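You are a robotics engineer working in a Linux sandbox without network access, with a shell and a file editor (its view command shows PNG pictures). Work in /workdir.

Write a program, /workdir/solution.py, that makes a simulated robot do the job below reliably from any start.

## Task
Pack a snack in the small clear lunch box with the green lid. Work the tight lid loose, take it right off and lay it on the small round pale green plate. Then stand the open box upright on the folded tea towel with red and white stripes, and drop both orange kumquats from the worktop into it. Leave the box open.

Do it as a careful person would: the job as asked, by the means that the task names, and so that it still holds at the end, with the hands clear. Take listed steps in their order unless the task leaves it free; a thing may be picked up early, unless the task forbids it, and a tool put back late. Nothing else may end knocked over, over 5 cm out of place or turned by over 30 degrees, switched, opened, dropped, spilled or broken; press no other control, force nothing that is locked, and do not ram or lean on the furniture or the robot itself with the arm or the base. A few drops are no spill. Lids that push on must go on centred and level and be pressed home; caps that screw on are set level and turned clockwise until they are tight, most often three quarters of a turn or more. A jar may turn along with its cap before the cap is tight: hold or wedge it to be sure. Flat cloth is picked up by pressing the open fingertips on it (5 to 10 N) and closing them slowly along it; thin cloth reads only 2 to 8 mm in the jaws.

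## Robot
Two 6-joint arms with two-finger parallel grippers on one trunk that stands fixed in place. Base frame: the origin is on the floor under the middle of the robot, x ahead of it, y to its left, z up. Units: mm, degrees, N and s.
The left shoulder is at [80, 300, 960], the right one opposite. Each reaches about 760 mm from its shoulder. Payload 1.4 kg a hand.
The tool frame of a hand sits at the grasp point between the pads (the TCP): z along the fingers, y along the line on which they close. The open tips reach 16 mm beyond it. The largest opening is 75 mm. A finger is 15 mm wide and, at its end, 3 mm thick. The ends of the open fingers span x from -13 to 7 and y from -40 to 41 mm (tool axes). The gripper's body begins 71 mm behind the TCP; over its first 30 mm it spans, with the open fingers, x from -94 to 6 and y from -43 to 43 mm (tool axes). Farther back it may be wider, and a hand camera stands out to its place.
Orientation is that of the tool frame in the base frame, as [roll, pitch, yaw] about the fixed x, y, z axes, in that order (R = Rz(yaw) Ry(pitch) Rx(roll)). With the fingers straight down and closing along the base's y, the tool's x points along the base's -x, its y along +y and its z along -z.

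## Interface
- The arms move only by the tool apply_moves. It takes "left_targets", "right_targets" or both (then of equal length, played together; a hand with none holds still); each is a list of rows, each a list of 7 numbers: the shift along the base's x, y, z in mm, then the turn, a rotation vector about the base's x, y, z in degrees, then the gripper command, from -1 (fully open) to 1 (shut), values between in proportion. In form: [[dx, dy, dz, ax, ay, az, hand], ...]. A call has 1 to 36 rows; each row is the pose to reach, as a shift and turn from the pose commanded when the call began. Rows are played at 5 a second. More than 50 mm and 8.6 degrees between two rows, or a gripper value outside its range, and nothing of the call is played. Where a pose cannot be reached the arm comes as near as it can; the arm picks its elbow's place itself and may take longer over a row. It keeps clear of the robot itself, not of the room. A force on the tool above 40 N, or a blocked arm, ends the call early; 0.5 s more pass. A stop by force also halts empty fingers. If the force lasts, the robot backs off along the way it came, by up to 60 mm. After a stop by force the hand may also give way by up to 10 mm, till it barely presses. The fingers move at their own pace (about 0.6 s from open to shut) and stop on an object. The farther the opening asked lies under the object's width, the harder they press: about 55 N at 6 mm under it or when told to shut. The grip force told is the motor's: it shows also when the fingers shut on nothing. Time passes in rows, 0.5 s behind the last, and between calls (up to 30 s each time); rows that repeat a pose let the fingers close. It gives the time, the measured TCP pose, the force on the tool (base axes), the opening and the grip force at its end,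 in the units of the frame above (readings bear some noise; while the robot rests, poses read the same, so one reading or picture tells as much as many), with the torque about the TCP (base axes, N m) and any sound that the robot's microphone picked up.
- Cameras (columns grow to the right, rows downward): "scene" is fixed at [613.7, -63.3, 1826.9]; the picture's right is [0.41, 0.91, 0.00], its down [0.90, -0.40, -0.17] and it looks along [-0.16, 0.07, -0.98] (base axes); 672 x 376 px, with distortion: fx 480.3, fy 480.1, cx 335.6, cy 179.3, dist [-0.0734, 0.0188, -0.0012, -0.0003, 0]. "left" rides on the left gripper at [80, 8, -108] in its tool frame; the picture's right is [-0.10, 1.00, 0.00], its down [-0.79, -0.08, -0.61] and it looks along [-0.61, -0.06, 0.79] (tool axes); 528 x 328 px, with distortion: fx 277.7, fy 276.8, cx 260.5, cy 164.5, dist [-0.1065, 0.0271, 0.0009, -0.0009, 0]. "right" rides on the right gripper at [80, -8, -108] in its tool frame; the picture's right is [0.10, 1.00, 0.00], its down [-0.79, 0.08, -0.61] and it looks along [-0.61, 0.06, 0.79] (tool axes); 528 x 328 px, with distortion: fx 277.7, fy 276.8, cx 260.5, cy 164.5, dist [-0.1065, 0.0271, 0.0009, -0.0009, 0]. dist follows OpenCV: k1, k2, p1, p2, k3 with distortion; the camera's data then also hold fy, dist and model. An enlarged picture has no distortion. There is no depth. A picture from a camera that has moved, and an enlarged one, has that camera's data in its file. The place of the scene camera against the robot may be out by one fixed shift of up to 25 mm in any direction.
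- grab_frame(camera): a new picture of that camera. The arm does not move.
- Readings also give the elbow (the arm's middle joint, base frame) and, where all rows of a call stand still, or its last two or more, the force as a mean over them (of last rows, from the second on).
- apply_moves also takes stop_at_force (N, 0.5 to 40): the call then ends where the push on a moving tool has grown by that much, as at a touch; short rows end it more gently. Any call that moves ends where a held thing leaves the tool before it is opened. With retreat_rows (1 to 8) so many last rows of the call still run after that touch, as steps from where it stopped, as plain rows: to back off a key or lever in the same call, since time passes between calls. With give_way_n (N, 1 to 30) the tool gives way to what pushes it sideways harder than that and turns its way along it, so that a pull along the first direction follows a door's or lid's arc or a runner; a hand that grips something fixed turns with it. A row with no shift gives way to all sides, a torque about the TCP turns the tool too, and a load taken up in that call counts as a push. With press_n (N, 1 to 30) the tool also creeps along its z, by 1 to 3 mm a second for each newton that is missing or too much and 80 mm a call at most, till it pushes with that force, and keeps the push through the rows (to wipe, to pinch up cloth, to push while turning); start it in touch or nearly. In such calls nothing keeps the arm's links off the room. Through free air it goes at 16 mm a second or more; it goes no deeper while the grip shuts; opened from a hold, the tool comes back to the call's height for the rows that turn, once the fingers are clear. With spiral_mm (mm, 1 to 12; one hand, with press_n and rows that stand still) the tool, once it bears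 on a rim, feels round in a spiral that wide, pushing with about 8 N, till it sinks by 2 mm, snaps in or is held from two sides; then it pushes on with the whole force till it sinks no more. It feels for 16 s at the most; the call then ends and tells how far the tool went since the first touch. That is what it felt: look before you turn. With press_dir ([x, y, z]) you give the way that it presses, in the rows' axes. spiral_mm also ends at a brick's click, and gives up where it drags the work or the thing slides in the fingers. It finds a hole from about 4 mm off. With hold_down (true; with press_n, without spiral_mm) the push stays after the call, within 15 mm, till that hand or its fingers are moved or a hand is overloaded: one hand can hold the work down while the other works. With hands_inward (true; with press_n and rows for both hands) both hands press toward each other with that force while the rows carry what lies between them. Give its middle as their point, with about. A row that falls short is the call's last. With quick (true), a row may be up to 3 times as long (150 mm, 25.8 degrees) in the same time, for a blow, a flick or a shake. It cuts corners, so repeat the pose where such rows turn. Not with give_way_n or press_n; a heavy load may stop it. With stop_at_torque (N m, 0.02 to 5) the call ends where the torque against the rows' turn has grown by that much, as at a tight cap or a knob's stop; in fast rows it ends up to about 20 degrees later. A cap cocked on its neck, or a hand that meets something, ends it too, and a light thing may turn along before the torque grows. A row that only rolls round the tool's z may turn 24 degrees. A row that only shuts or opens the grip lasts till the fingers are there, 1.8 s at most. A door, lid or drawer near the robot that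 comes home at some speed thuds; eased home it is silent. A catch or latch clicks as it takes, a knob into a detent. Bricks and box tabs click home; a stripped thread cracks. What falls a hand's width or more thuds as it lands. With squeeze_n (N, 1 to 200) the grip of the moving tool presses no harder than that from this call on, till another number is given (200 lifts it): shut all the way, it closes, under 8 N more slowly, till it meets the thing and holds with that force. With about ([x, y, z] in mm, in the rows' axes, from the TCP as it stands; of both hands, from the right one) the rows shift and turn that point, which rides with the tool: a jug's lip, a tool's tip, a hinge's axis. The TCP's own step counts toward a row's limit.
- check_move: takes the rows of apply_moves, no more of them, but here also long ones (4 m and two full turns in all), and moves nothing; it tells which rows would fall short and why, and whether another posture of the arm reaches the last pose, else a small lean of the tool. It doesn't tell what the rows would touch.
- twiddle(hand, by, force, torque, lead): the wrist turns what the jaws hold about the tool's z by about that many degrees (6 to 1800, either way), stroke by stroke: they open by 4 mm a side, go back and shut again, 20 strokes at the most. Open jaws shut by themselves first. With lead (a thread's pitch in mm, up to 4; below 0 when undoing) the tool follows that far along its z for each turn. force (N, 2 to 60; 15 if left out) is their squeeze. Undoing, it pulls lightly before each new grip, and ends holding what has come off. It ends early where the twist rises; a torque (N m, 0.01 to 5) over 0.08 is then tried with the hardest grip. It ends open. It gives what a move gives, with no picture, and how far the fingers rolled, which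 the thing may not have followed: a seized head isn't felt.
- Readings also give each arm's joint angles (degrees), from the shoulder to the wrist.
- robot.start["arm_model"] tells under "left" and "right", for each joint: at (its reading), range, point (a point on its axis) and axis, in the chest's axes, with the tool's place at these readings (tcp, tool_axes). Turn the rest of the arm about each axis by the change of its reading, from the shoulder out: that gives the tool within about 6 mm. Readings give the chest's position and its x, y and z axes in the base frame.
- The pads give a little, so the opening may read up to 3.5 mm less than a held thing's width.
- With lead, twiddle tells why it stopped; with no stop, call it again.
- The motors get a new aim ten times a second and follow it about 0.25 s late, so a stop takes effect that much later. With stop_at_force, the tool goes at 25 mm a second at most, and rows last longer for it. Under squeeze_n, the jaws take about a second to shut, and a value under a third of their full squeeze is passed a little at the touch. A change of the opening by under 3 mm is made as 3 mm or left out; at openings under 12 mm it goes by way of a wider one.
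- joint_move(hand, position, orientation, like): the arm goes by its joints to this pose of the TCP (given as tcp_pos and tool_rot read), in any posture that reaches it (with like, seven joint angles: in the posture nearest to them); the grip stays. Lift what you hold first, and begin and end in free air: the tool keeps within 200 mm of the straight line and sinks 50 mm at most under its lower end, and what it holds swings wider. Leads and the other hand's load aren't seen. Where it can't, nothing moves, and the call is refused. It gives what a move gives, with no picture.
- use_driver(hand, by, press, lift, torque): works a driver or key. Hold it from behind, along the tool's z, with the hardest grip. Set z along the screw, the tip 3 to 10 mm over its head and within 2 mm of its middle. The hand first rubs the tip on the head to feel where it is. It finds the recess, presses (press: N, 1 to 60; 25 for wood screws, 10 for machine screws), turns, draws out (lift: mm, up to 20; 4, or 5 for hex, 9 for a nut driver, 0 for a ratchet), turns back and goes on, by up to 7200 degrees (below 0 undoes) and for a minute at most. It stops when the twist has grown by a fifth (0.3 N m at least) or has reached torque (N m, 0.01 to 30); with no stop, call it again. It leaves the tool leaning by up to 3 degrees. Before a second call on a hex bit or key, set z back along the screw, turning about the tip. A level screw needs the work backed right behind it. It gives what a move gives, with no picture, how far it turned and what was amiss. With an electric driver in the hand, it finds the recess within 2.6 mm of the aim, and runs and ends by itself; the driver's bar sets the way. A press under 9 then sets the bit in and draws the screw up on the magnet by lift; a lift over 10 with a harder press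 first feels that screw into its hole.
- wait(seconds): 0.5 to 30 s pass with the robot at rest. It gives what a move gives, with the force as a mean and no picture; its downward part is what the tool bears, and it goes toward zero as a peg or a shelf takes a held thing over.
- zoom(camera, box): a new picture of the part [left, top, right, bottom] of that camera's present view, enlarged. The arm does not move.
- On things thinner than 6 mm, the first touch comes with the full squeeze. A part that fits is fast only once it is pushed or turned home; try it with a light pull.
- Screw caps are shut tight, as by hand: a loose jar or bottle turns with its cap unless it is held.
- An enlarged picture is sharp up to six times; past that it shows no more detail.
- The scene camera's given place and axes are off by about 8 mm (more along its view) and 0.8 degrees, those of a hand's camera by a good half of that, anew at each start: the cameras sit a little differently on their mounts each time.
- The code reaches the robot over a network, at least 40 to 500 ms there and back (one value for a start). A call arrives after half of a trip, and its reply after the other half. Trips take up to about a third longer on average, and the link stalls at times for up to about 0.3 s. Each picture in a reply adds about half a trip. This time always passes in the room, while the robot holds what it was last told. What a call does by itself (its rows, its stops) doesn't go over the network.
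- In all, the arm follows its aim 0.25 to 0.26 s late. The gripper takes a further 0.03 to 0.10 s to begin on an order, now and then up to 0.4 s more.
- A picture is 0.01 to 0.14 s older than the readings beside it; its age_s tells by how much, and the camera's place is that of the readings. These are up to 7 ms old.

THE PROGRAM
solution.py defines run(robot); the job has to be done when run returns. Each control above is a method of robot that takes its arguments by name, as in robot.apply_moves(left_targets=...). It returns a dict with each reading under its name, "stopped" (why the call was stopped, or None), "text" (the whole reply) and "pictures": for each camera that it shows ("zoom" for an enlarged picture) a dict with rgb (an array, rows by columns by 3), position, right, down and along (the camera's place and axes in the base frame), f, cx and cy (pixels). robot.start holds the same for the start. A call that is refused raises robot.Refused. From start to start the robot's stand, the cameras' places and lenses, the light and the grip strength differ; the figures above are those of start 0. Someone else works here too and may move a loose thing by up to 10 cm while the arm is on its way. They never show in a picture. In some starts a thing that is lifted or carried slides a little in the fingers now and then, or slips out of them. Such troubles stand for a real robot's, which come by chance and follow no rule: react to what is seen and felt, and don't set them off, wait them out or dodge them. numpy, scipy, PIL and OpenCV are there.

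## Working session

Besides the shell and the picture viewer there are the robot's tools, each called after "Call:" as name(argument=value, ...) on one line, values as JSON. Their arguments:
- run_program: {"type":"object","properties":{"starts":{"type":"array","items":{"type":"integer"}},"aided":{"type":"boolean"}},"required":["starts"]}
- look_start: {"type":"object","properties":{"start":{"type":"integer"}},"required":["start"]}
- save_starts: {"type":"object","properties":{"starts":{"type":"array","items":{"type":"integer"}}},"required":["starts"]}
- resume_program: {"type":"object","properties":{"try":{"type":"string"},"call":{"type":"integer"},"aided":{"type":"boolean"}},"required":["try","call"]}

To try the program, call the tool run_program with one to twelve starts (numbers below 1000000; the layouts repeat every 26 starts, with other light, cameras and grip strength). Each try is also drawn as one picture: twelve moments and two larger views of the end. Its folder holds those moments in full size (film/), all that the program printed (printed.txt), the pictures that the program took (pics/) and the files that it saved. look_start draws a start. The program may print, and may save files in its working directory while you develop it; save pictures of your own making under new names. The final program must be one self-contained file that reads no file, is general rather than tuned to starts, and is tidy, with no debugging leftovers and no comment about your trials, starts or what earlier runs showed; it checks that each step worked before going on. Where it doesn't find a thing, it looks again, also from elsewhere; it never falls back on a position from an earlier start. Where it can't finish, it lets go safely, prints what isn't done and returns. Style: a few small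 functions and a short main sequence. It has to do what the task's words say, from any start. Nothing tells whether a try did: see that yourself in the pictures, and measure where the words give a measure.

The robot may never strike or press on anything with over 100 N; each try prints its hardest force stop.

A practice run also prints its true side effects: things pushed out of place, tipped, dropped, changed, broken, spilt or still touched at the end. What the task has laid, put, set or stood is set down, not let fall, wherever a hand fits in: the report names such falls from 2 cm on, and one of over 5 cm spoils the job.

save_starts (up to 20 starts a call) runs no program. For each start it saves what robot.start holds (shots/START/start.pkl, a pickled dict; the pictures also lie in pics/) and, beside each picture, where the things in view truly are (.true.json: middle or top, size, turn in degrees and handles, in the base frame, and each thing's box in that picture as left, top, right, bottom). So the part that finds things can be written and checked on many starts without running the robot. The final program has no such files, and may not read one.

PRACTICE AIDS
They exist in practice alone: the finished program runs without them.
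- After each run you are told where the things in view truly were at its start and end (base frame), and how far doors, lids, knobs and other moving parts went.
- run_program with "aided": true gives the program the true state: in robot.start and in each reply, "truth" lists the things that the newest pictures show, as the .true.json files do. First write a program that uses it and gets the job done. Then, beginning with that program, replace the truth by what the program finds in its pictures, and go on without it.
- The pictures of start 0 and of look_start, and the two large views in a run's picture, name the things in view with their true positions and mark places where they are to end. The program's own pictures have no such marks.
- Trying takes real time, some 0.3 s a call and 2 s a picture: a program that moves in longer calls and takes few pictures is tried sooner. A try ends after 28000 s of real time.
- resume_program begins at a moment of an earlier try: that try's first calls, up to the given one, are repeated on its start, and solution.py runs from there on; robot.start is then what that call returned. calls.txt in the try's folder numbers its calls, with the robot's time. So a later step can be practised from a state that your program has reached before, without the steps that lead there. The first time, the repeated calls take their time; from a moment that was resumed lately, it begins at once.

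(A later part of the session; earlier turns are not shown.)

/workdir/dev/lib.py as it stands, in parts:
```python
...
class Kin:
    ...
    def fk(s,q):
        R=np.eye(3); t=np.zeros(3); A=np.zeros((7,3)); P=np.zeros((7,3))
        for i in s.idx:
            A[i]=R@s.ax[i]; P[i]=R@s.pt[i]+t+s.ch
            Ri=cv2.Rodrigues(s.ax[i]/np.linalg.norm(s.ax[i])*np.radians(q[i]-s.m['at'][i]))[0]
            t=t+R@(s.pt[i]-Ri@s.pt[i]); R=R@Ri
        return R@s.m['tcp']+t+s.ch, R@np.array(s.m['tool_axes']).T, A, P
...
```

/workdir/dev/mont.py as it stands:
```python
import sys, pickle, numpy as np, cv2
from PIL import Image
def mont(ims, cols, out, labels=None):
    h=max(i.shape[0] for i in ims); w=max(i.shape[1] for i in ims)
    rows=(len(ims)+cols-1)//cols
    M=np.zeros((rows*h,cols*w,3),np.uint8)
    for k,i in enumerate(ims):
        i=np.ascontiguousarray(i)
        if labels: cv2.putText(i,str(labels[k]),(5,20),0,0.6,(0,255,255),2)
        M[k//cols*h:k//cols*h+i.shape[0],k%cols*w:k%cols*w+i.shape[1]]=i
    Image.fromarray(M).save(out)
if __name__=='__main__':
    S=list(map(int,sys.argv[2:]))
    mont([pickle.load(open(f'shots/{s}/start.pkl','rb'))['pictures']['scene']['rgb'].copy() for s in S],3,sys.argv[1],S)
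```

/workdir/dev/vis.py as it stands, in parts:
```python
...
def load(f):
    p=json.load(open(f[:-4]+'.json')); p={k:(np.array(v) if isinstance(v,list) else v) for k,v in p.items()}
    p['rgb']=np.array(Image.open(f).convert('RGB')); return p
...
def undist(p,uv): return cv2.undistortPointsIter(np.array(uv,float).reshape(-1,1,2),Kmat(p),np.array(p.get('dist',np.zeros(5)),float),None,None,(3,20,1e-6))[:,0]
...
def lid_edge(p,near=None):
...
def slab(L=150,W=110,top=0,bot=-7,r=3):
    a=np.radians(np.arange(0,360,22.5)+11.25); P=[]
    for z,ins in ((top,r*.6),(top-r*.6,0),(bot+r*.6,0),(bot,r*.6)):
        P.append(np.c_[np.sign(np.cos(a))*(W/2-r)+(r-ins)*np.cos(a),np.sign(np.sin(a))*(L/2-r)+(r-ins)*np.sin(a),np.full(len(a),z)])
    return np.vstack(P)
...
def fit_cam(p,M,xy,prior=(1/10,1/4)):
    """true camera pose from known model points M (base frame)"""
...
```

```bash
cd /workdir && cat dev/vis.py && cat dev/e8.py && cat dev/e10.py && cat dev/pics.py && cat dev/kin.py
```

```text
import numpy as np, cv2, json
from PIL import Image
from scipy.optimize import least_squares
from scipy.spatial.transform import Rotation as Rot
def load(f):
    p=json.load(open(f[:-4]+'.json')); p={k:(np.array(v) if isinstance(v,list) else v) for k,v in p.items()}
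    p['rgb']=np.array(Image.open(f).convert('RGB')); return p
def axes(p): return Rot.from_matrix(np.c_[p['right'],p['down'],p['along']]).as_matrix()
def Kmat(p): return np.array([[p['f'],0,p['cx']],[0,p.get('fy',p['f']),p['cy']],[0,0,1]])
def undist(p,uv): return cv2.undistortPointsIter(np.array(uv,float).reshape(-1,1,2),Kmat(p),np.array(p.get('dist',np.zeros(5)),float),None,None,(3,20,1e-6))[:,0]
def topix(p,xy): return cv2.projectPoints(np.c_[xy,np.ones(len(xy))],np.zeros(3),np.zeros(3),Kmat(p),np.array(p.get('dist',np.zeros(5)),float))[0][:,0]
def green(p):
    a=p['rgb'].astype(np.float32); a=cv2.GaussianBlur(a,(0,0),0.7)
    g=a[...,1]-np.maximum(a[...,0],a[...,2])
    return g,g/(a[...,1]+8)
def lid_edge(p,near=None):
    g,c=green(p)
    m=((c>0.2)&(g>12)).astype(np.uint8); m=cv2.morphologyEx(m,cv2.MORPH_OPEN,np.ones((3,3)))
    n,lab,st,cen=cv2.connectedComponentsWithStats(m)
    k=1+np.argmax([g[lab==i].sum() if st[i,4]>100 else 0 for i in range(1,n)])
    m=(lab==k).astype(np.uint8)
    C=max(cv2.findContours(m,cv2.RETR_EXTERNAL,cv2.CHAIN_APPROX_NONE)[0],key=len)[:,0].astype(float)
    T=np.roll(C,-3,0)-np.roll(C,3,0); T/=np.linalg.norm(T,axis=1)[:,None]+1e-9; N=np.c_[-T[:,1],T[:,0]]
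    H,W=m.shape; ok=(C[:,0]>5)&(C[:,1]>5)&(C[:,0]<W-6)&(C[:,1]<H-6); C=C[ok][::2];N=N[ok][::2]
    s=np.arange(-4,4.01,.25); S=(C[:,None]+N[:,None]*s[None,:,None]).astype(np.float32)
    v=cv2.remap(g,S[...,0],S[...,1],cv2.INTER_LINEAR)
    lo=v[:,-4:].mean(1); hi=v[:,2:7].mean(1)
    fr=np.clip((v-lo[:,None])/np.maximum(hi-lo,1)[:,None],0,1)
    off=-4.125+fr.sum(1)*.25
    return C+N*off[:,None]
def slab(L=150,W=110,top=0,bot=-7,r=3):
    a=np.radians(np.arange(0,360,22.5)+11.25); P=[]
    for z,ins in ((top,r*.6),(top-r*.6,0),(bot+r*.6,0),(bot,r*.6)):
        P.append(np.c_[np.sign(np.cos(a))*(W/2-r)+(r-ins)*np.cos(a),np.sign(np.sin(a))*(L/2-r)+(r-ins)*np.sin(a),np.full(len(a),z)])
    return np.vstack(P)
def hull_dist(Q,xy):
    h=Q[cv2.convexHull((Q*1000).astype(np.float32),returnPoints=False)[:,0]]
    e=np.roll(h,-1,0)-h; n=np.c_[e[:,1],-e[:,0]]; n/=np.linalg.norm(n,axis=1)[:,None]+1e-12
    return (xy@n.T-(h*n).sum(1)).max(1)
def fit_cam(p,M,xy,prior=(1/10,1/4)):
    """true camera pose from known model points M (base frame)"""
    R0=axes(p); c0=p['position']
    def res(x):
        R=Rot.from_rotvec(np.radians(x[3:])).as_matrix()@R0; c=(M-c0-x[:3])@R
        return np.r_[hull_dist(c[:,:2]/c[:,2:],xy)*p['f'],x[:3]*prior[0],x[3:]*prior[1]]
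    x=np.zeros(6)
    for sc in (8,2,.5): x=least_squares(res,x,loss='cauchy',f_scale=sc,diff_step=None).x
    R=Rot.from_rotvec(np.radians(x[3:])).as_matrix()@R0
    return x,R,c0+x[:3],res(x)[:-6]
def run(robot):
    L,Rr=setup(robot); tip=np.array([-7,0,16.])
    dual(L,Rr,lambda a:dict(p=np.array([400,-300*a.s,1000]),R=aim(0,10),g=1))
    for a in (L,Rr): a.T=aim(55*a.s,55); a.c=np.array([615,-130-72*a.s,912.]); a.P=a.c-a.T@tip
    dual(L,Rr,lambda a:dict(p=a.P+[-20,-25*a.s,70],R=a.T))
    dual(L,Rr,lambda a:dict(p=a.P+[0,-15*a.s,-4],R=a.T))
    dual(L,Rr,lambda a:push(a,[0,4*a.s,0],tip),n=4)
    dual(L,Rr,lambda a:push(a,[0,4*a.s,0],tip,[-65,-5,0]),n=8)
    dual(L,Rr,lambda a:dict(p=a.P+[-65,-5-20*a.s,10],R=a.T),n=5)
    dual(L,Rr,lambda a:dict(p=a.P+[-85,-5-30*a.s,70],R=a.T))
    b=show(robot,'moved'); b=thing(b,'food box')[0]['centre']
    for lead in (4,):
        for a in (L,Rr): a.T=spreader2(a.s,55,82,lead-(2 if a.s>0 else 0)); a.c=np.array([b[0]-28,b[1]-72*a.s,922.]); a.P=a.c-a.T@tip
        dual(L,Rr,lambda a:dict(p=a.P+[-20,-25*a.s,50],R=a.T))
        dual(L,Rr,lambda a:dict(p=a.P+[0,-15*a.s,-4],R=a.T))
        state('near',L,Rr,tip)
        for P in (3,8,13):
            dual(L,Rr,lambda a:push(a,[0,P*a.s,0],tip,[0,0,-3]),n=6,hold=2); state(P,L,Rr,tip)
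        show(robot,'sq','left'); show(robot,'sq','right')
        for w in (13,17,21,25,29):
            dual(L,Rr,lambda a:dict(g=1-2*w/75),n=3); state(w,L,Rr,tip)
            show(robot,'w','right')
        show(robot,'w','left')
    zoom_at(robot,[560,-130,900],80)
def run(robot):
    import pickle
    L,Rr=setup(robot); rng=np.random.default_rng(1)
    b=np.array(thing(robot.start,'food box lid')[0]['centre'])
    dual(L,Rr,lambda a:dict(p=np.array([380,-300*a.s,1020]),R=aim(0,10),g=1))
    data=[]
    for a in (L,Rr):
        home=(a.p.copy(),a.R.copy())
        pic=robot.start['pictures'][a.name]; R0=Rot.from_euler('xyz',robot.start[a.name+'_tool_rot'],degrees=True).as_matrix()
        C=R0.T@np.c_[pic['right'],pic['down'],pic['along']]; c=R0.T@(pic['position']-robot.start[a.name+'_tcp_pos'])
        for roll,n in ((0,7),(-90*a.s,7),(90*a.s,4)):
            k=0
            while k<n:
                R=aim(rng.uniform(-20,70)*a.s,rng.uniform(0,55) if roll==0 else rng.uniform(45,95),roll+rng.uniform(-15,15))
                ray=R@C@np.array([rng.uniform(-.5,.5),rng.uniform(-.38,-.3),1]); ray/=np.linalg.norm(ray)
                if ray[2]>-0.35: continue
                p=b-ray*rng.uniform(230,320)-R@c
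                H=p+hand_pts()@R.T
                q,e=a.k.ik(p,R)
                if e>.1 or H[:,2].min()<965 or p[0]<330 or p[0]>680 or (H[:,1]*a.s).max()>130 or q[3]<25: continue
                k+=1
                with quiet(): r=a.go(p,R,hold=1)
                g=robot.grab_frame(camera=a.name)
                data.append(dict(hand=a.name,q=r[a.name+'_joint angles'],p=a.mp,R=a.mR,pic=g['pictures'][a.name],truth=g['truth'],F=a.F,stop=r['stopped']))
                if r['stopped']: print(r['stopped'])
        with quiet(): a.go(*home)
    pickle.dump(dict(start=robot.start,data=data),open('cal.pkl','wb'))
import sys,glob,numpy as np,cv2
from PIL import Image
sys.path.insert(0,'/workdir/dev')
from mont import mont
import argparse
ap=argparse.ArgumentParser(); ap.add_argument('files',nargs='+'); ap.add_argument('-c',type=int,default=3); ap.add_argument('-s',type=float,default=1); ap.add_argument('-g',type=float,default=0.7); ap.add_argument('-o',default='/workdir/dev/v.png'); ap.add_argument('--flip',action='store_true')
a=ap.parse_args()
ims=[]
for f in a.files:
    i=np.array(Image.open(f).convert('RGB'))
    i=(255*(i/255.)**a.g).astype(np.uint8)
    if a.flip and ('left' in f or 'right' in f): i=i[::-1,::-1]
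    if a.s!=1: i=cv2.resize(i,None,fx=a.s,fy=a.s,interpolation=cv2.INTER_CUBIC if a.s>1 else cv2.INTER_AREA)
    ims.append(i.copy())
mont(ims,a.c,a.o,[f.split('/')[-1][:-4] if len({g.split('/')[1] for g in a.files})==1 else f.split('/')[1][:14]+' '+f.split('/')[-1][:-4] for f in a.files])
import pickle, numpy as np
from scipy.spatial.transform import Rotation as Rot
from scipy.optimize import least_squares
AM=pickle.load(open('/workdir/shots/0/start.pkl','rb'))['arm_model']
CH=np.array([0,0,960.])
def fk(hand,q,pts=False):
    m=AM[hand]; R=np.eye(3); t=np.zeros(3); P=[]
    for i in range(7):
        a=np.array(m['axis'][i]); p=np.array(m['point'][i])
        P.append(R@p+t+CH)
        if not a.any(): continue
        Ri=Rot.from_rotvec(a/np.linalg.norm(a)*np.radians(q[i]-m['at'][i])).as_matrix()
        t=t+R@(p-Ri@p); R=R@Ri
    T=R@np.array(m['tcp'])+t+CH; A=R@np.array(m['tool_axes']).T
    return (T,A,P) if pts else (T,A)
def ik(hand,p,A,q0=None):
    m=AM[hand]; idx=[0,1,3,4,5,6]
    lo=np.array([m['range'][i][0] for i in idx]); hi=np.array([m['range'][i][1] for i in idx])
    q=np.array(m['at'] if q0 is None else q0,float)
    def res(x):
        q[idx]=x; T,B=fk(hand,q)
        return np.r_[T-p, 200*Rot.from_matrix(B@A.T).as_rotvec()]
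    r=least_squares(res,np.clip(q[idx],lo+.1,hi-.1),bounds=(lo,hi))
    q[idx]=r.x
    return q.copy(), np.linalg.norm(r.fun[:3]), np.degrees(np.linalg.norm(r.fun[3:])/200)
def frame(z,y):
    z=np.array(z,float); z/=np.linalg.norm(z); y=np.array(y,float); y-=z*(y@z); y/=np.linalg.norm(y)
    return np.c_[np.cross(y,z),y,z]
def jac(hand,q,pt=None):
    T,A=fk(hand,q); J=np.zeros((6,7))
    off=np.zeros(3) if pt is None else np.array(pt,float)
    for i in [0,1,3,4,5,6]:
        q2=np.array(q,float); q2[i]+=1e-3; T2,A2=fk(hand,q2)
        J[:3,i]=((T2+A2@off)-(T+A@off))/np.radians(1e-3)/1000; J[3:,i]=Rot.from_matrix(A2@A.T).as_rotvec()/np.radians(1e-3)
    return J
```

```bash
cd /workdir && ls runs/014_start0 runs/014_start0/pics | head -60; cat runs/014_start0/printed.txt | head; python3 -c "
import pickle
d=pickle.load(open('shots/0/start.pkl','rb'))
print(d.keys()); print(d['arm_model']); print(d['text'])
"; cat shots/0/pics/*scene.true.json | head -120
```

```text
runs/014_start0:
cal.pkl
calls.txt
film
film.png
pics
printed.txt
solution.py

runs/014_start0/pics:
000_left.json
000_left.png
000_right.json
000_right.png
000_scene.json
000_scene.png
004_left.json
004_left.png
006_left.json
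006_left.png
008_left.json
008_left.png
011_left.json
011_left.png
014_left.json
014_left.png
016_left.json
016_left.png
018_left.json
018_left.png
021_left.json
021_left.png
023_left.json
023_left.png
025_left.json
025_left.png
028_left.json
028_left.png
030_left.json
030_left.png
032_left.json
032_left.png
035_left.json
035_left.png
037_left.json
037_left.png
039_left.json
039_left.png
042_left.json
042_left.png
044_left.json
044_left.png
048_right.json
048_right.png
050_right.json
050_right.png
053_right.json
053_right.png
055_right.json
055_right.png
dict_keys(['stopped', 'text', 'time', 'left_tcp_pos', 'left_tool_rot', 'left_wrist_force', 'left_wrist_torque', 'left_width', 'left_grasp_force', 'left_joint angles', 'left_elbow', 'right_tcp_pos', 'right_tool_rot', 'right_wrist_force', 'right_wrist_torque', 'right_width', 'right_grasp_force', 'right_joint angles', 'right_elbow', 'chest position', 'chest axes', 'pictures', 'arm_model'])
{'left': {'at': [0.28, 26.75, 0.0, 93.22, 60.05, 89.61, -0.31], 'range': [[-148.0, 173.0], [-88.0, 118.0], [0.0, 0.0], [2.0, 175.0], [-88.0, 88.0], [2.0, 178.0], [-118.0, 118.0]], 'point': [[60.0, 300.0, -40.9], [80.0, 299.9, 0.0], [80.0, 299.9, 0.0], [198.8, 299.3, 235.7], [441.0, 298.1, 165.3], [480.5, 297.9, 91.3], [441.0, 297.9, 56.0]], 'axis': [[0.0, 0.0, -1.0], [0.0049, 1.0, 0.0], [0.0, 0.0, 0.0], [0.0049, 1.0, 0.0], [0.0049, 1.0, 0.0], [1.0, -0.0049, -0.0003], [0.0004, 0.0069, 1.0]], 'slides': [False, False, False, False, False, False, False], 'tcp': [397.0, 297.4, -74.9], 'tool_axes': [[-0.9999, 0.0103, 0.0003], [0.0103, 0.9999, -0.0069], [-0.0004, -0.0069, -1.0]]}, 'right': {'at': [-0.26, 26.8, 0.0, 93.3, 59.69, 89.5, -0.27], 'range': [[-148.0, 173.0], [-88.0, 118.0], [0.0, 0.0], [2.0, 175.0], [-88.0, 88.0], [2.0, 178.0], [-118.0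, 118.0]], 'point': [[60.0, -300.0, -40.9], [80.0, -300.1, 0.0], [80.0, -300.1, 0.0], [199.0, -300.6, 235.6], [441.1, -301.7, 164.7], [480.8, -301.9, 90.8], [441.5, -301.4, 55.4]], 'axis': [[0.0, 0.0, 1.0], [0.0045, 1.0, 0.0], [0.0, 0.0, 0.0], [0.0045, 1.0, 0.0], [0.0045, 1.0, 0.0], [-1.0, 0.0045, -0.0036], [0.0036, 0.0088, -1.0]], 'slides': [False, False, False, False, False, False, False], 'tcp': [397.9, -300.3, -75.8], 'tool_axes': [[-1.0, -0.0003, -0.0036], [-0.0003, 1.0, 0.0088], [0.0036, 0.0088, -1.0]]}}
time: 0.0
left_tcp_pos: [397.0, 297.6, 885.1]
left_tool_rot: [-179.6, 0.0, 179.4]
left_wrist_force: [-1.0, 0.6, -0.2]
left_wrist_torque: [-0.02, -0.01, -0.01]
left_width: 74.9
left_grasp_force: 0.1
left_joint angles: [0.3, 26.7, 0.0, 93.2, 60.1, 89.6, -0.3]
left_elbow: [199.0, 299.1, 1196.0]
right_tcp_pos: [397.7, -300.3, 884.1]
right_tool_rot: [179.5, 0.2, 180.0]
right_wrist_force: [-0.1, -0.3, 0.1]
right_wrist_torque: [-0.01, 0.02, -0.01]
right_width: 74.9
right_grasp_force: 0.1
right_joint angles: [-0.3, 26.8, 0.0, 93.3, 59.7, 89.5, -0.3]
right_elbow: [198.8, -300.9, 1196.1]
chest position: [0.0, 0.0, 960.0]
chest axes: [[1.0, 0.0, 0.0], [0.0, 1.0, 0.0], [0.0, 0.0, 1.0]]
{"time_s": 0.0, "things": [{"name": "food box", "centre": [620.0, -130.0, 903.0], "size": [144.0, 104.0, 66.0], "yaw": -90.0, "tilt": 0, "foot_top_z": [870.0, 936.0]}, {"name": "folded tea towel", "centre": [660.0, 70.0, 878.0], "size": [158.0, 164.0, 17.0], "yaw": -90.0, "tilt": 0, "foot_top_z": [869.0, 887.0], "box": [361, 210, 468, 318]}, {"name": "kumquat", "centre": [530.0, -30.0, 883.0], "size": [26.0, 27.0, 25.0], "yaw": -90.0, "tilt": 0, "foot_top_z": [870.0, 895.0], "box": [331, 215, 345, 229]}, {"name": "kumquat", "centre": [529.0, 50.0, 883.0], "size": [27.0, 27.0, 26.0], "yaw": -90.0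, "tilt": 0, "foot_top_z": [870.0, 896.0], "box": [369, 197, 384, 211]}, {"name": "small plate", "centre": [600.0, -330.0, 880.0], "size": [160.0, 160.0, 20.0], "yaw": -90.0, "tilt": 0, "foot_top_z": [870.0, 890.0], "box": [165, 277, 251, 365]}, {"name": "food box lid", "centre": [620.0, -130.0, 938.0], "size": [150.0, 110.0, 4.0], "yaw": -90.0, "tilt": 0, "foot_top_z": [936.0, 940.0], "box": [258, 243, 359, 334]}, {"name": "peninsula top drawer", "centre": [737.0, 118.0, 708.0], "handles": [[498.0, 118.0, 743.0]], "moves": "slides", "axis": [-1.0, 0.0, 0.0], "now": 0.0, "shut_open": [0.0, 450.0]}, {"name": "tumbler", "centre": [845.0, 300.0, 925.0], "size": [68.0, 65.0, 110.0], "yaw": -90.0, "tilt": 0, "foot_top_z": [870.0, 980.0], "box": [546, 283, 609, 325]}]}
```

View /workdir/start0/pics/000_scene.png

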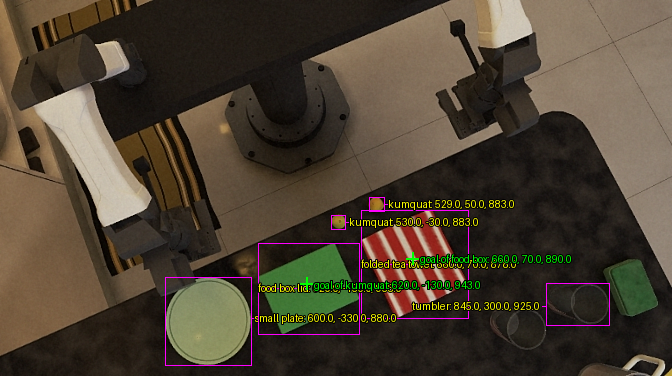

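```bash
cd /workdir && cat > dev/c1.py <<'E'
import sys,pickle,numpy as np,cv2
sys.path.insert(0,'dev')
from vis import *
from lib import Kin
class Rb: pass
np.set_printoptions(precision=2,suppress=True,linewidth=200)
out={}
for s in (0,1,2):
    D=pickle.load(open(f'runs/014_start{s}/cal.pkl','rb')); rb=Rb(); rb.start=D['start']
    lid=[t for t in D['start']['truth'] if t['name']=='food box lid'][0]
    M=slab(bot=-6)+[lid['centre'][0],lid['centre'][1],940]
    for d in D['data']:
        p=d['pic']; 
        try: uv=lid_edge(p)
        except Exception as e: print('fail',e); continue
        xy=undist(p,uv); x,R,c,res=fit_cam(p,M,xy)
        d['xy']=xy; d['fit']=(x,R,c); d['res']=res
        k=Kin(rb,d['hand']); T,B=k.fk(np.array(d['q']))[:2]
        print(s,d['hand'][0],np.round(d['q']),'x',x,'res %.2f in %.2f n %d'%(np.median(abs(res)),(abs(res)<.7).mean(),len(res)),'fkerr',T-d['p'])
    out[s]=D
pickle.dump(out,open('dev/cal_all.pkl','wb'))
E
python3 dev/c1.py
```

```text
0 l [ 40.  41.   0.  45.  50. 103.  27.] x [-7.44  0.08  1.09 -1.04  0.28  0.71] res 0.10 in 0.99 n 194 fkerr [-0.35 -0.48  0.23]
0 l [32. 42.  0. 41. 52. 91.  8.] x [-8.35 -0.17  1.5  -0.84  0.27  0.79] res 0.15 in 0.98 n 178 fkerr [ 0.11  0.03 -0.08]
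0 l [ 40.  50.   0.  27.  65. 112.  40.] x [-5.82 -1.5   0.1  -1.31  0.09  0.75] res 0.12 in 0.97 n 218 fkerr [0.23 0.11 0.36]
0 l [ 41.  45.   0.  44.  47. 104.  24.] x [-7.48 -0.52 -0.54 -0.94  0.19  0.89] res 0.12 in 0.99 n 205 fkerr [-0.46 -0.14  0.11]
0 l [ 34.  43.   0.  46.  45.  73. -15.] x [-7.4   2.17 -0.51 -0.67  0.15  0.6 ] res 0.15 in 0.96 n 196 fkerr [ 0.18 -0.5  -0.08]
0 l [ 35.  54.   0.  26.  54.  74. -11.] x [-6.41  4.37 -0.65 -0.57  0.27  0.92] res 0.14 in 0.95 n 212 fkerr [-0.18 -0.42  0.26]
0 l [ 27.  43.   0.  47.  43.  69. -32.] x [-7.8   4.27 -0.8  -0.65  0.07  0.82] res 0.14 in 1.00 n 170 fkerr [-0.22 -0.17 -0.25]
0 l [ 50.  25.   0. 100. -18. 118. -69.] x [-3.6   6.8  -0.87 -1.53 -0.04 -0.01] res 0.17 in 0.99 n 157 fkerr [-0.52 -0.19  0.19]
0 l [ 38.  28.   0.  93. -12.  83. -83.] x [-3.79  5.6   1.47 -1.22  0.46  0.11] res 0.14 in 0.99 n 163 fkerr [-0.06  0.12  0.41]
0 l [ 43.  24.   0.  91.  15.  97. -74.] x [-3.32  8.17  1.38 -1.37  0.18  0.48] res 0.13 in 1.00 n 152 fkerr [-0.46 -0.29  0.3 ]
0 l [  28.   37.    0.   67.   22.   56. -105.] x [-2.29  5.36 -0.73 -1.42  0.35  0.74] res 0.12 in 0.99 n 186 fkerr [ 0.19  0.25 -0.52]
0 l [  32.   22.    0.   81.   30.   76. -100.] x [-1.76  8.58  1.56 -1.48  0.15  0.86] res 0.14 in 0.96 n 137 fkerr [-0.37 -0.23 -0.08]
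0 l [ 44.  22.   0.  89.  -1.  95. -86.] x [-2.01  8.34  2.68 -1.46  0.63  0.29] res 0.12 in 0.98 n 153 fkerr [-0.21 -0.14  0.02]
0 l [ 24.  27.   0.  99. -29.  51. -80.] x [-1.48  4.43 -1.6  -1.24  0.41 -0.03] res 0.15 in 0.99 n 167 fkerr [-0.49 -0.46 -0.67]
0 l [  24.   28.    0.   95.  -15.   46. -117.] x [ 0.72  5.38  2.05 -1.19  0.66 -0.09] res 0.14 in 0.97 n 213 fkerr [-0.23  0.08  0.45]
0 l [  24.   29.    0.   95.  -17.   44. -118.] x [ 0.28  5.28  2.02 -1.11  0.63 -0.13] res 0.13 in 0.97 n 215 fkerr [-0.41 -0.32  0.32]
0 l [  18.   25.    0.   83.   14.   33. -116.] x [-1.51  5.16 -0.02 -1.09  0.5   0.58] res 0.13 in 0.97 n 115 fkerr [-0.3  -0.44 -0.29]
0 l [ 18.  33.   0.  94. -36.  27. -99.] x [-0.43  3.39  0.76 -0.86  0.45 -0.35] res 0.12 in 0.98 n 190 fkerr [-0.09  0.07 -0.25]
0 r [ 26.  20.   0.  80.  40.  86. -10.] x [-4.77 -2.91  3.97  0.78  3.15 -2.96] res 0.11 in 1.00 n 238 fkerr [-0.3   0.27  0.05]
0 r [ -9.  36.   0.  49.  59.  56. -29.] x [-5.12 -0.23  3.78  2.55  3.71 -2.15] res 0.13 in 0.98 n 166 fkerr [-0.26  0.43  0.29]
0 r [ 16.  32.   0.  59.  58.  70. -29.] x [-5.38 -4.17  5.38  0.63  3.89 -2.91] res 0.14 in 0.98 n 224 fkerr [ 0.05  0.41 -0.01]
0 r [ 14.  26.   0.  60.  56. 104.  10.] x [-0.41  2.22  3.92  2.03  1.84 -2.35] res 0.13 in 0.99 n 244 fkerr [-0.12 -0.17  0.07]
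0 r [ 18.  16.   0.  80.  39. 103.  -0.] x [-2.35 -0.4   2.62  2.09  2.22 -2.41] res 0.09 in 0.99 n 215 fkerr [ 0.02 -0.03  0.57]
0 r [17. 24.  0. 56. 64. 95.  1.] x [-2.57  1.66  5.96  1.48  2.54 -2.63] res 0.10 in 1.00 n 191 fkerr [ 0.08 -0.23  0.34]
0 r [  6.  37.   0.  52.  51.  74. -27.] x [-5.7   0.33  2.08  1.98  3.29 -2.37] res 0.14 in 0.96 n 189 fkerr [-0.11  0.69  0.3 ]
0 r [ -14.   21.    0.  111.  -28.   12. -102.] x [  1.55  -6.76 -13.29   2.4    4.73   0.07] res 0.09 in 0.99 n 160 fkerr [-0.12 -0.21 -0.08]
0 r [ 40.  13.   0. 105.  -3. 136. -68.] x [ 1.45 -4.72 -5.74  1.95  1.   -0.51] res 0.13 in 0.99 n 175 fkerr [-0.15 -0.26 -0.18]
0 r [ 30.  22.   0.  85.  29. 110. -68.] x [-3.36 -7.13 -2.27  1.84  2.24 -1.67] res 0.12 in 0.88 n 197 fkerr [ 0.09 -0.65 -0.2 ]
0 r [  22.   16.    0.   93.   20.   86. -108.] x [-2.64 -8.49 -7.62  1.71  2.9  -1.93] res 0.10 in 1.00 n 201 fkerr [0.04 0.31 0.5 ]
0 r [   6.   11.    0.   84.   43.   66. -111.] x [ -4.92 -10.58  -7.03   2.15   3.52  -2.48] res 0.09 in 0.97 n 144 fkerr [ 0.21 -0.03 -0.35]
0 r [  9.   2.   0. 123.   6.  69. -94.] x [-3.59 -9.81 -6.73  2.17  3.65 -1.84] res 0.16 in 0.99 n 155 fkerr [ 0.29  0.3  -0.08]
0 r [ 31.   8.   0. 132. -35. 112. -82.] x [ 2.5  -7.27 -8.53  2.28  2.12 -0.1 ] res 0.10 in 0.99 n 171 fkerr [ 0.09  0.3  -0.13]
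0 r [ 34.  14.   0. 105.  -6. 141. 101.] x [ 3.03 -2.92  0.91  2.02  0.8  -0.81] res 0.10 in 0.99 n 169 fkerr [0.05 0.5  0.18]
0 r [  1.  10.   0. 123. -32.  61.  91.] x [ 3.56 -5.61  7.77  2.96  4.33 -0.42] res 0.10 in 1.00 n 209 fkerr [0.07 0.37 0.44]
0 r [ -6.  12.   0. 104.  12.  49.  78.] x [ 5.33 -5.5  12.03  2.69  4.74 -1.43] res 0.11 in 1.00 n 171 fkerr [-0.08  0.7  -0.13]
0 r [ 4. 12.  0. 85. 40. 68. 55.] x [ 3.38 -3.26 10.24  2.08  3.89 -2.58] res 0.08 in 1.00 n 150 fkerr [0.03 0.22 0.15]
1 l [ 38.  28.   0.  59.  48. 104.  17.] x [ 5.12  7.68  5.56  1.12  0.62 -2.55] res 0.11 in 0.97 n 188 fkerr [-0.32 -0.21  0.74]
1 l [ 14.  38.   0.  47.  53.  69. -16.] x [ 4.52  4.38  7.82 -0.25  0.08 -2.51] res 0.13 in 0.99 n 169 fkerr [-0.15  0.2  -0.64]
1 l [37. 41.  0. 34. 69. 85. -5.] x [ 7.79  5.44  5.96  0.02  0.57 -2.7 ] res 0.12 in 0.99 n 171 fkerr [-0.66  0.08 -0.08]
1 l [ 36.  45.   0.  36.  62.  81. -23.] x [ 5.55  0.64  5.03  0.08  0.63 -2.6 ] res 0.10 in 0.98 n 158 fkerr [ 0.12  0.58 -0.05]
1 l [30. 24.  0. 72. 38. 96. 19.] x [ 3.56  8.09  5.16  0.77  0.49 -2.93] res 0.13 in 0.99 n 198 fkerr [ 0.04  0.4  -0.19]
1 l [22. 27.  0. 65. 44. 83. -0.] x [ 4.24  4.63  7.49  0.35  0.29 -2.62] res 0.12 in 0.97 n 178 fkerr [-0.16 -0.09  0.41]
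1 l [41. 20.  0. 78. 37. 88.  3.] x [ 5.8   6.68  5.01  0.83  0.15 -2.58] res 0.12 in 0.99 n 196 fkerr [-0.07 -0.23 -0.38]
1 l [ 54.  27.   0.  78.  30. 135. -56.] x [ 6.78 -1.07  0.08  1.97  2.04 -3.04] res 0.14 in 0.94 n 145 fkerr [-0.36  0.02 -0.49]
1 l [ 46.  18.   0. 106. -13. 119. -69.] x [ 3.62  0.68  3.27  2.4   1.28 -3.68] res 0.12 in 0.99 n 148 fkerr [-0.18  0.38 -0.2 ]
1 l [ 26.  20.   0. 108.  -7.  71. -96.] x [-3.71 -0.92  2.28  1.37  0.63 -3.11] res 0.10 in 0.92 n 159 fkerr [-0.08  0.4  -0.35]
1 l [  19.   20.    0.   79.   20.   53. -102.] x [-2.69 -0.57  0.52  0.6   0.55 -2.85] res 0.12 in 1.00 n 171 fkerr [-0.13 -0.11 -0.2 ]
1 l [ 22.  10.   0. 106.   3.  68. -90.] x [-2.31  0.71  2.5   1.05  0.63 -2.88] res 0.14 in 0.99 n 129 fkerr [ 0.    0.2  -0.07]
1 l [ 54.  24.   0.  88.  32. 127. -62.] x [ 5.17  0.75  0.59  1.42  2.45 -3.12] res 0.13 in 0.99 n 138 fkerr [ 0.08  0.45 -0.12]
1 l [ 50.  32.   0.  94. -18. 131. -74.] x [ 4.68 -2.46  2.21  3.01  1.16 -3.3 ] res 0.14 in 0.99 n 160 fkerr [-0.43  0.09  0.09]
1 l [14. 33.  0. 63. 29. 51. 66.] x [ 4.77 13.69 -0.8   0.43 -0.33 -1.74] res 0.11 in 0.99 n 150 fkerr [-0.13  0.43  0.25]
1 l [  8.  28.   0. 108. -47.  44.  96.] x [ 4.44 13.05 -3.79  1.54 -0.44 -1.11] res 0.11 in 0.99 n 160 fkerr [-0.05  0.05 -0.34]
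1 l [ 5. 35.  0. 75. 33. 43. 56.] x [ 4.08 11.6   4.55 -0.23 -0.32 -1.07] res 0.14 in 0.89 n 142 fkerr [-0.14  0.62  0.34]
1 l [ 45.  11.   0. 107.  -8. 120.  88.] x [-2.18 12.91 -4.04  2.95  0.53 -1.6 ] res 0.11 in 0.99 n 157 fkerr [-0.41  0.06  0.31]
1 r [25. 23.  0. 70. 45. 89. 14.] x [ 0.42  1.9   0.56  0.53  4.19 -1.13] res 0.13 in 1.00 n 201 fkerr [ 0.22  0.22 -0.09]
1 r [26. 41.  0. 29. 76. 88.  2.] x [-0.16  0.52 -1.01  0.37  4.09 -1.58] res 0.11 in 0.99 n 187 fkerr [-0.45  0.54 -0.08]
1 r [ 14.  24.   0.  70.  54.  58. -47.] x [-5.41 -0.86 -4.87  0.    4.77 -0.79] res 0.17 in 0.97 n 180 fkerr [-0.29 -0.03 -0.43]
1 r [  7.  44.   0.  34.  75.  51. -66.] x [-7.97 -0.92 -9.74  0.48  4.32 -0.99] res 0.10 in 0.98 n 167 fkerr [-0.47  0.49 -0.32]
1 r [28. 36.  0. 52. 56. 72. -8.] x [-3.68  1.22  0.49 -0.59  4.79 -1.42] res 0.13 in 1.00 n 252 fkerr [-0.32  0.51 -0.24]
1 r [ 18.  17.   0.  80.  40.  70. -10.] x [-3.76  1.91 -0.09  0.4   4.74 -0.96] res 0.13 in 0.99 n 171 fkerr [-0.35  0.35 -0.18]
1 r [24. 25.  0. 70. 38. 92.  0.] x [ 0.16  0.65 -1.43  0.67  4.31 -1.11] res 0.12 in 0.99 n 218 fkerr [-0.25  0.18 -0.1 ]
1 r [ 47.  18.   0. 116. -37. 125. -99.] x [ 16.29  -5.87 -10.21  -0.01   2.79  -0.02] res 0.11 in 0.99 n 175 fkerr [-0.1  0.2 -0.5]
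1 r [ 15.   2.   0. 112.  12.  69. -98.] x [  4.12  -5.46 -17.25   0.83   4.07  -0.86] res 0.09 in 0.95 n 143 fkerr [-0.07  0.   -0.65]
1 r [ 41.  10.   0. 104.  15. 116. -71.] x [ 6.13 -8.56 -8.45  0.07  3.46 -0.86] res 0.15 in 0.89 n 184 fkerr [-0.04 -0.26  0.49]
1 r [ 39.   6.   0. 109.  -7. 107. -90.] x [ 11.4   -4.51 -14.33   0.26   3.5   -0.05] res 0.08 in 0.98 n 153 fkerr [-0.04  0.54 -0.36]
1 r [ 47.  25.   0. 102. -12. 136. -62.] x [10.01 -6.18 -9.26  0.03  2.54 -0.44] res 0.10 in 0.99 n 187 fkerr [-0.19  0.62 -0.08]
1 r [ 48.  30.   0.  80.  39. 128. -57.] x [ 4.94 -9.04 -8.51 -0.47  2.34 -1.68] res 0.13 in 0.99 n 209 fkerr [-0.41  0.56 -0.33]
1 r [ 43.  36.   0.  67.  26. 128. -65.] x [  7.27  -6.33 -14.14   0.48   2.34  -0.4 ] res 0.10 in 0.99 n 201 fkerr [-0.36  0.08 -0.06]
1 r [  2.  15.   0. 123. -34.  47.  89.] x [11.57 -1.68  9.38  1.93  4.51  0.77] res 0.11 in 1.00 n 164 fkerr [0.17 0.26 0.21]
1 r [-1. 37.  0. 65. 47. 39. 39.] x [ 8.13  2.36  9.6   1.82  4.9  -0.1 ] res 0.11 in 0.91 n 159 fkerr [-0.11  0.04 -0.21]
1 r [10. 28.  0. 78. 24. 58. 78.] x [12.55 -0.14  2.25  1.65  4.2  -0.61] res 0.09 in 1.00 n 211 fkerr [ 0.11 -0.03 -0.22]
1 r [ 37.  10.   0.  97.  16. 119. 107.] x [14.29 -2.49 -4.96  0.63  2.24 -0.46] res 0.10 in 1.00 n 168 fkerr [ 0.15 -0.13  0.17]
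2 l [ 43.  40.   0.  41.  56. 107.  21.] x [-0.12  1.49 -6.33  5.98  0.03 -0.56] res 0.09 in 0.99 n 191 fkerr [-0.08 -0.37 -0.29]
2 l [ 20.  44.   0.  37.  55.  72. -11.] x [-5.64  2.87 -5.49  4.84  1.19 -0.36] res 0.13 in 0.99 n 165 fkerr [-0.15 -0.4   0.11]
2 l [ 36.  32.   0.  62.  42. 100.  23.] x [-0.25 -0.64 -6.43  5.82  0.65 -0.83] res 0.11 in 0.99 n 197 fkerr [ 0.05  0.38 -0.33]
2 l [27. 32.  0. 57. 45. 87.  4.] x [-1.82 -1.84 -4.09  5.28  0.92 -0.65] res 0.13 in 0.99 n 180 fkerr [ 0.29 -0.03  0.01]
2 l [45. 28.  0. 66. 40. 92.  6.] x [-0.8   3.14 -4.06  5.49 -0.79 -0.62] res 0.12 in 0.99 n 182 fkerr [-0.22  0.22 -0.35]
2 l [ 40.  52.   0.  26.  58. 102.   8.] x [-5.5   9.18 -6.23  6.04  0.39 -0.2 ] res 0.10 in 0.99 n 208 fkerr [-0.33 -0.17  0.42]
2 l [ 38.  44.   0.  36.  62.  84. -15.] x [-3.42  7.94 -2.31  5.22 -0.1  -1.2 ] res 0.13 in 0.99 n 184 fkerr [-0.19 -0.19  0.12]
2 l [ 45.  21.   0.  88.  10. 105. -94.] x [ 7.    2.16 -1.93  5.55  0.85 -0.11] res 0.09 in 1.00 n 179 fkerr [ 0.16  0.29 -0.18]
2 l [  29.   14.    0.  110.   -4.   77. -104.] x [ 9.52  2.75 -8.64  4.42  1.02  0.05] res 0.12 in 0.98 n 173 fkerr [-0.09  0.24 -0.14]
2 l [  23.   31.    0.   75.   18.   50. -114.] x [ 13.58  -1.48 -14.64   3.4    0.83   0.11] res 0.11 in 1.00 n 254 fkerr [-0.19 -0.31  1.38]
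2 l [ 37.  28.   0.  83.  12.  86. -89.] x [ 8.3   4.42 -4.84  4.71  0.74 -0.2 ] res 0.13 in 0.90 n 195 fkerr [-0.54 -0.53  0.39]
2 l [  24.   20.    0.   95.   13.   65. -112.] x [ 12.13   1.83 -10.42   4.19   1.01  -0.44] res 0.13 in 0.97 n 182 fkerr [-0.28 -0.17  0.41]
2 l [  31.   33.    0.   54.   38.   71. -104.] x [11.4   4.92 -9.37  4.28  0.76 -0.11] res 0.08 in 1.00 n 222 fkerr [-0.14 -0.36  0.48]
2 l [ 46.  21.   0. 109. -11. 109. -81.] x [ 6.37  4.62 -0.    5.63  0.65 -0.13] res 0.12 in 1.00 n 171 fkerr [-0.16 -0.3   0.94]
2 l [18. 34.  0. 65. 27. 56. 73.] x [  8.8  -16.9   -5.28   4.74   1.2    0.61] res 0.11 in 1.00 n 161 fkerr [-0.22 -0.08  0.08]
2 l [ 20.  27.   0. 106. -32.  63.  94.] x [ 16.28 -15.5   -2.28   3.83   2.     2.24] res 0.11 in 1.00 n 194 fkerr [-0.05  0.3  -0.1 ]
2 l [ 30.  17.   0. 122. -44.  86.  99.] x [ 17.3  -14.25  -4.9    4.43   2.21   2.54] res 0.12 in 1.00 n 181 fkerr [-0.01  0.1   0.34]
2 l [22. 45.  0. 34. 48. 59. 64.] x [ 3.53 -9.36 -7.48  4.85  0.87  0.88] res 0.10 in 1.00 n 148 fkerr [-0.    0.31  0.2 ]
2 r [ 20.  18.   0.  79.  41. 102.  18.] x [-5.67 -0.96  0.12 -2.85 -1.09  0.7 ] res 0.12 in 0.99 n 222 fkerr [-0.23 -0.52 -0.13]
2 r [ 35.  15.   0.  86.  32. 108.  26.] x [-4.3   0.25 -3.98 -2.71 -2.07  0.53] res 0.10 in 0.97 n 195 fkerr [ 0.17 -0.48  0.32]
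2 r [ 13.  36.   0.  42.  66.  76. -27.] x [-0.7  -2.39  1.19 -2.3  -2.    1.4 ] res 0.13 in 0.98 n 164 fkerr [-0.08 -0.25 -0.05]
2 r [ 40.  25.   0.  72.  40. 112.  19.] x [-4.09  0.78 -2.36 -2.67 -2.2   0.54] res 0.11 in 0.99 n 188 fkerr [-0.13  0.26  0.74]
2 r [31. 17.  0. 87. 26. 93. 11.] x [-3.78  2.47 -2.18 -2.85 -2.19  0.22] res 0.14 in 0.97 n 232 fkerr [-0.36  0.37  0.09]
2 r [29. 31.  0. 52. 64. 94. -5.] x [-4.3   1.99  3.35 -2.63 -1.75  1.23] res 0.15 in 0.99 n 174 fkerr [-0.44 -0.02 -0.06]
2 r [ 17.  26.   0.  58.  72.  66. -43.] x [ 1.51 -1.96  4.63 -2.25 -2.25  1.9 ] res 0.14 in 0.98 n 172 fkerr [0.07 0.3  0.74]
2 r [  11.   10.    0.  109.    7.   58. -113.] x [-4.11  4.12  8.14 -1.87 -2.78 -0.29] res 0.13 in 0.97 n 181 fkerr [-0.28 -0.38 -0.27]
2 r [  -3.   23.    0.   95.   15.   27. -116.] x [-1.73  5.18  7.95 -2.03 -3.02 -0.73] res 0.22 in 0.98 n 174 fkerr [-0.29  0.63  0.38]
2 r [ 30.   1.   0. 141. -41.  97. -96.] x [-7.41 -0.68 14.53 -2.4  -1.2  -0.79] res 0.09 in 0.99 n 153 fkerr [-0.48 -0.52 -0.09]
2 r [ 35.   4.   0. 112.  12. 111. -75.] x [-4.76 -0.82 15.92 -2.72 -0.93  0.39] res 0.14 in 0.90 n 173 fkerr [-0.12  0.18 -0.18]
2 r [ 32.  -0.   0. 116.  -7. 100. -92.] x [-6.32 -0.74  9.24 -1.87 -1.7   0.03] res 0.13 in 0.98 n 161 fkerr [-0.34  0.04  0.74]
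2 r [ 42.  18.   0. 113. -18. 132. -65.] x [-11.57  -8.37  16.53  -2.46  -0.1    0.07] res 0.13 in 0.99 n 173 fkerr [-0.27  0.18  0.32]
2 r [ 43.  22.   0.  93.  32. 126. -62.] x [-3.92  1.29 11.12 -2.51 -1.46  1.21] res 0.20 in 0.96 n 170 fkerr [-0.15  0.25 -0.31]
2 r [  47.   23.    0.  106.   17.  144. -118.] x [-7.2   9.87  8.36 -2.79 -1.35  0.27] res 0.12 in 0.98 n 222 fkerr [-0.27  0.15  0.2 ]
2 r [  47.   23.    0.  106.   17.  144. -118.] x [-7.02 10.16  8.14 -2.83 -1.36  0.27] res 0.10 in 0.98 n 224 fkerr [-0.09  0.3   0.2 ]
2 r [  47.   23.    0.  106.   17.  144. -118.] x [-7.   10.03  8.45 -2.83 -1.36  0.25] res 0.12 in 0.99 n 224 fkerr [-0.09  0.1   0.4 ]
2 r [ 53.  52.   0.  52.  88. 150. -61.] x [-4.66 12.32  5.07 -2.23 -1.59  1.42] res 0.09 in 0.97 n 172 fkerr [-0.05 -0.13 -0.15]
```

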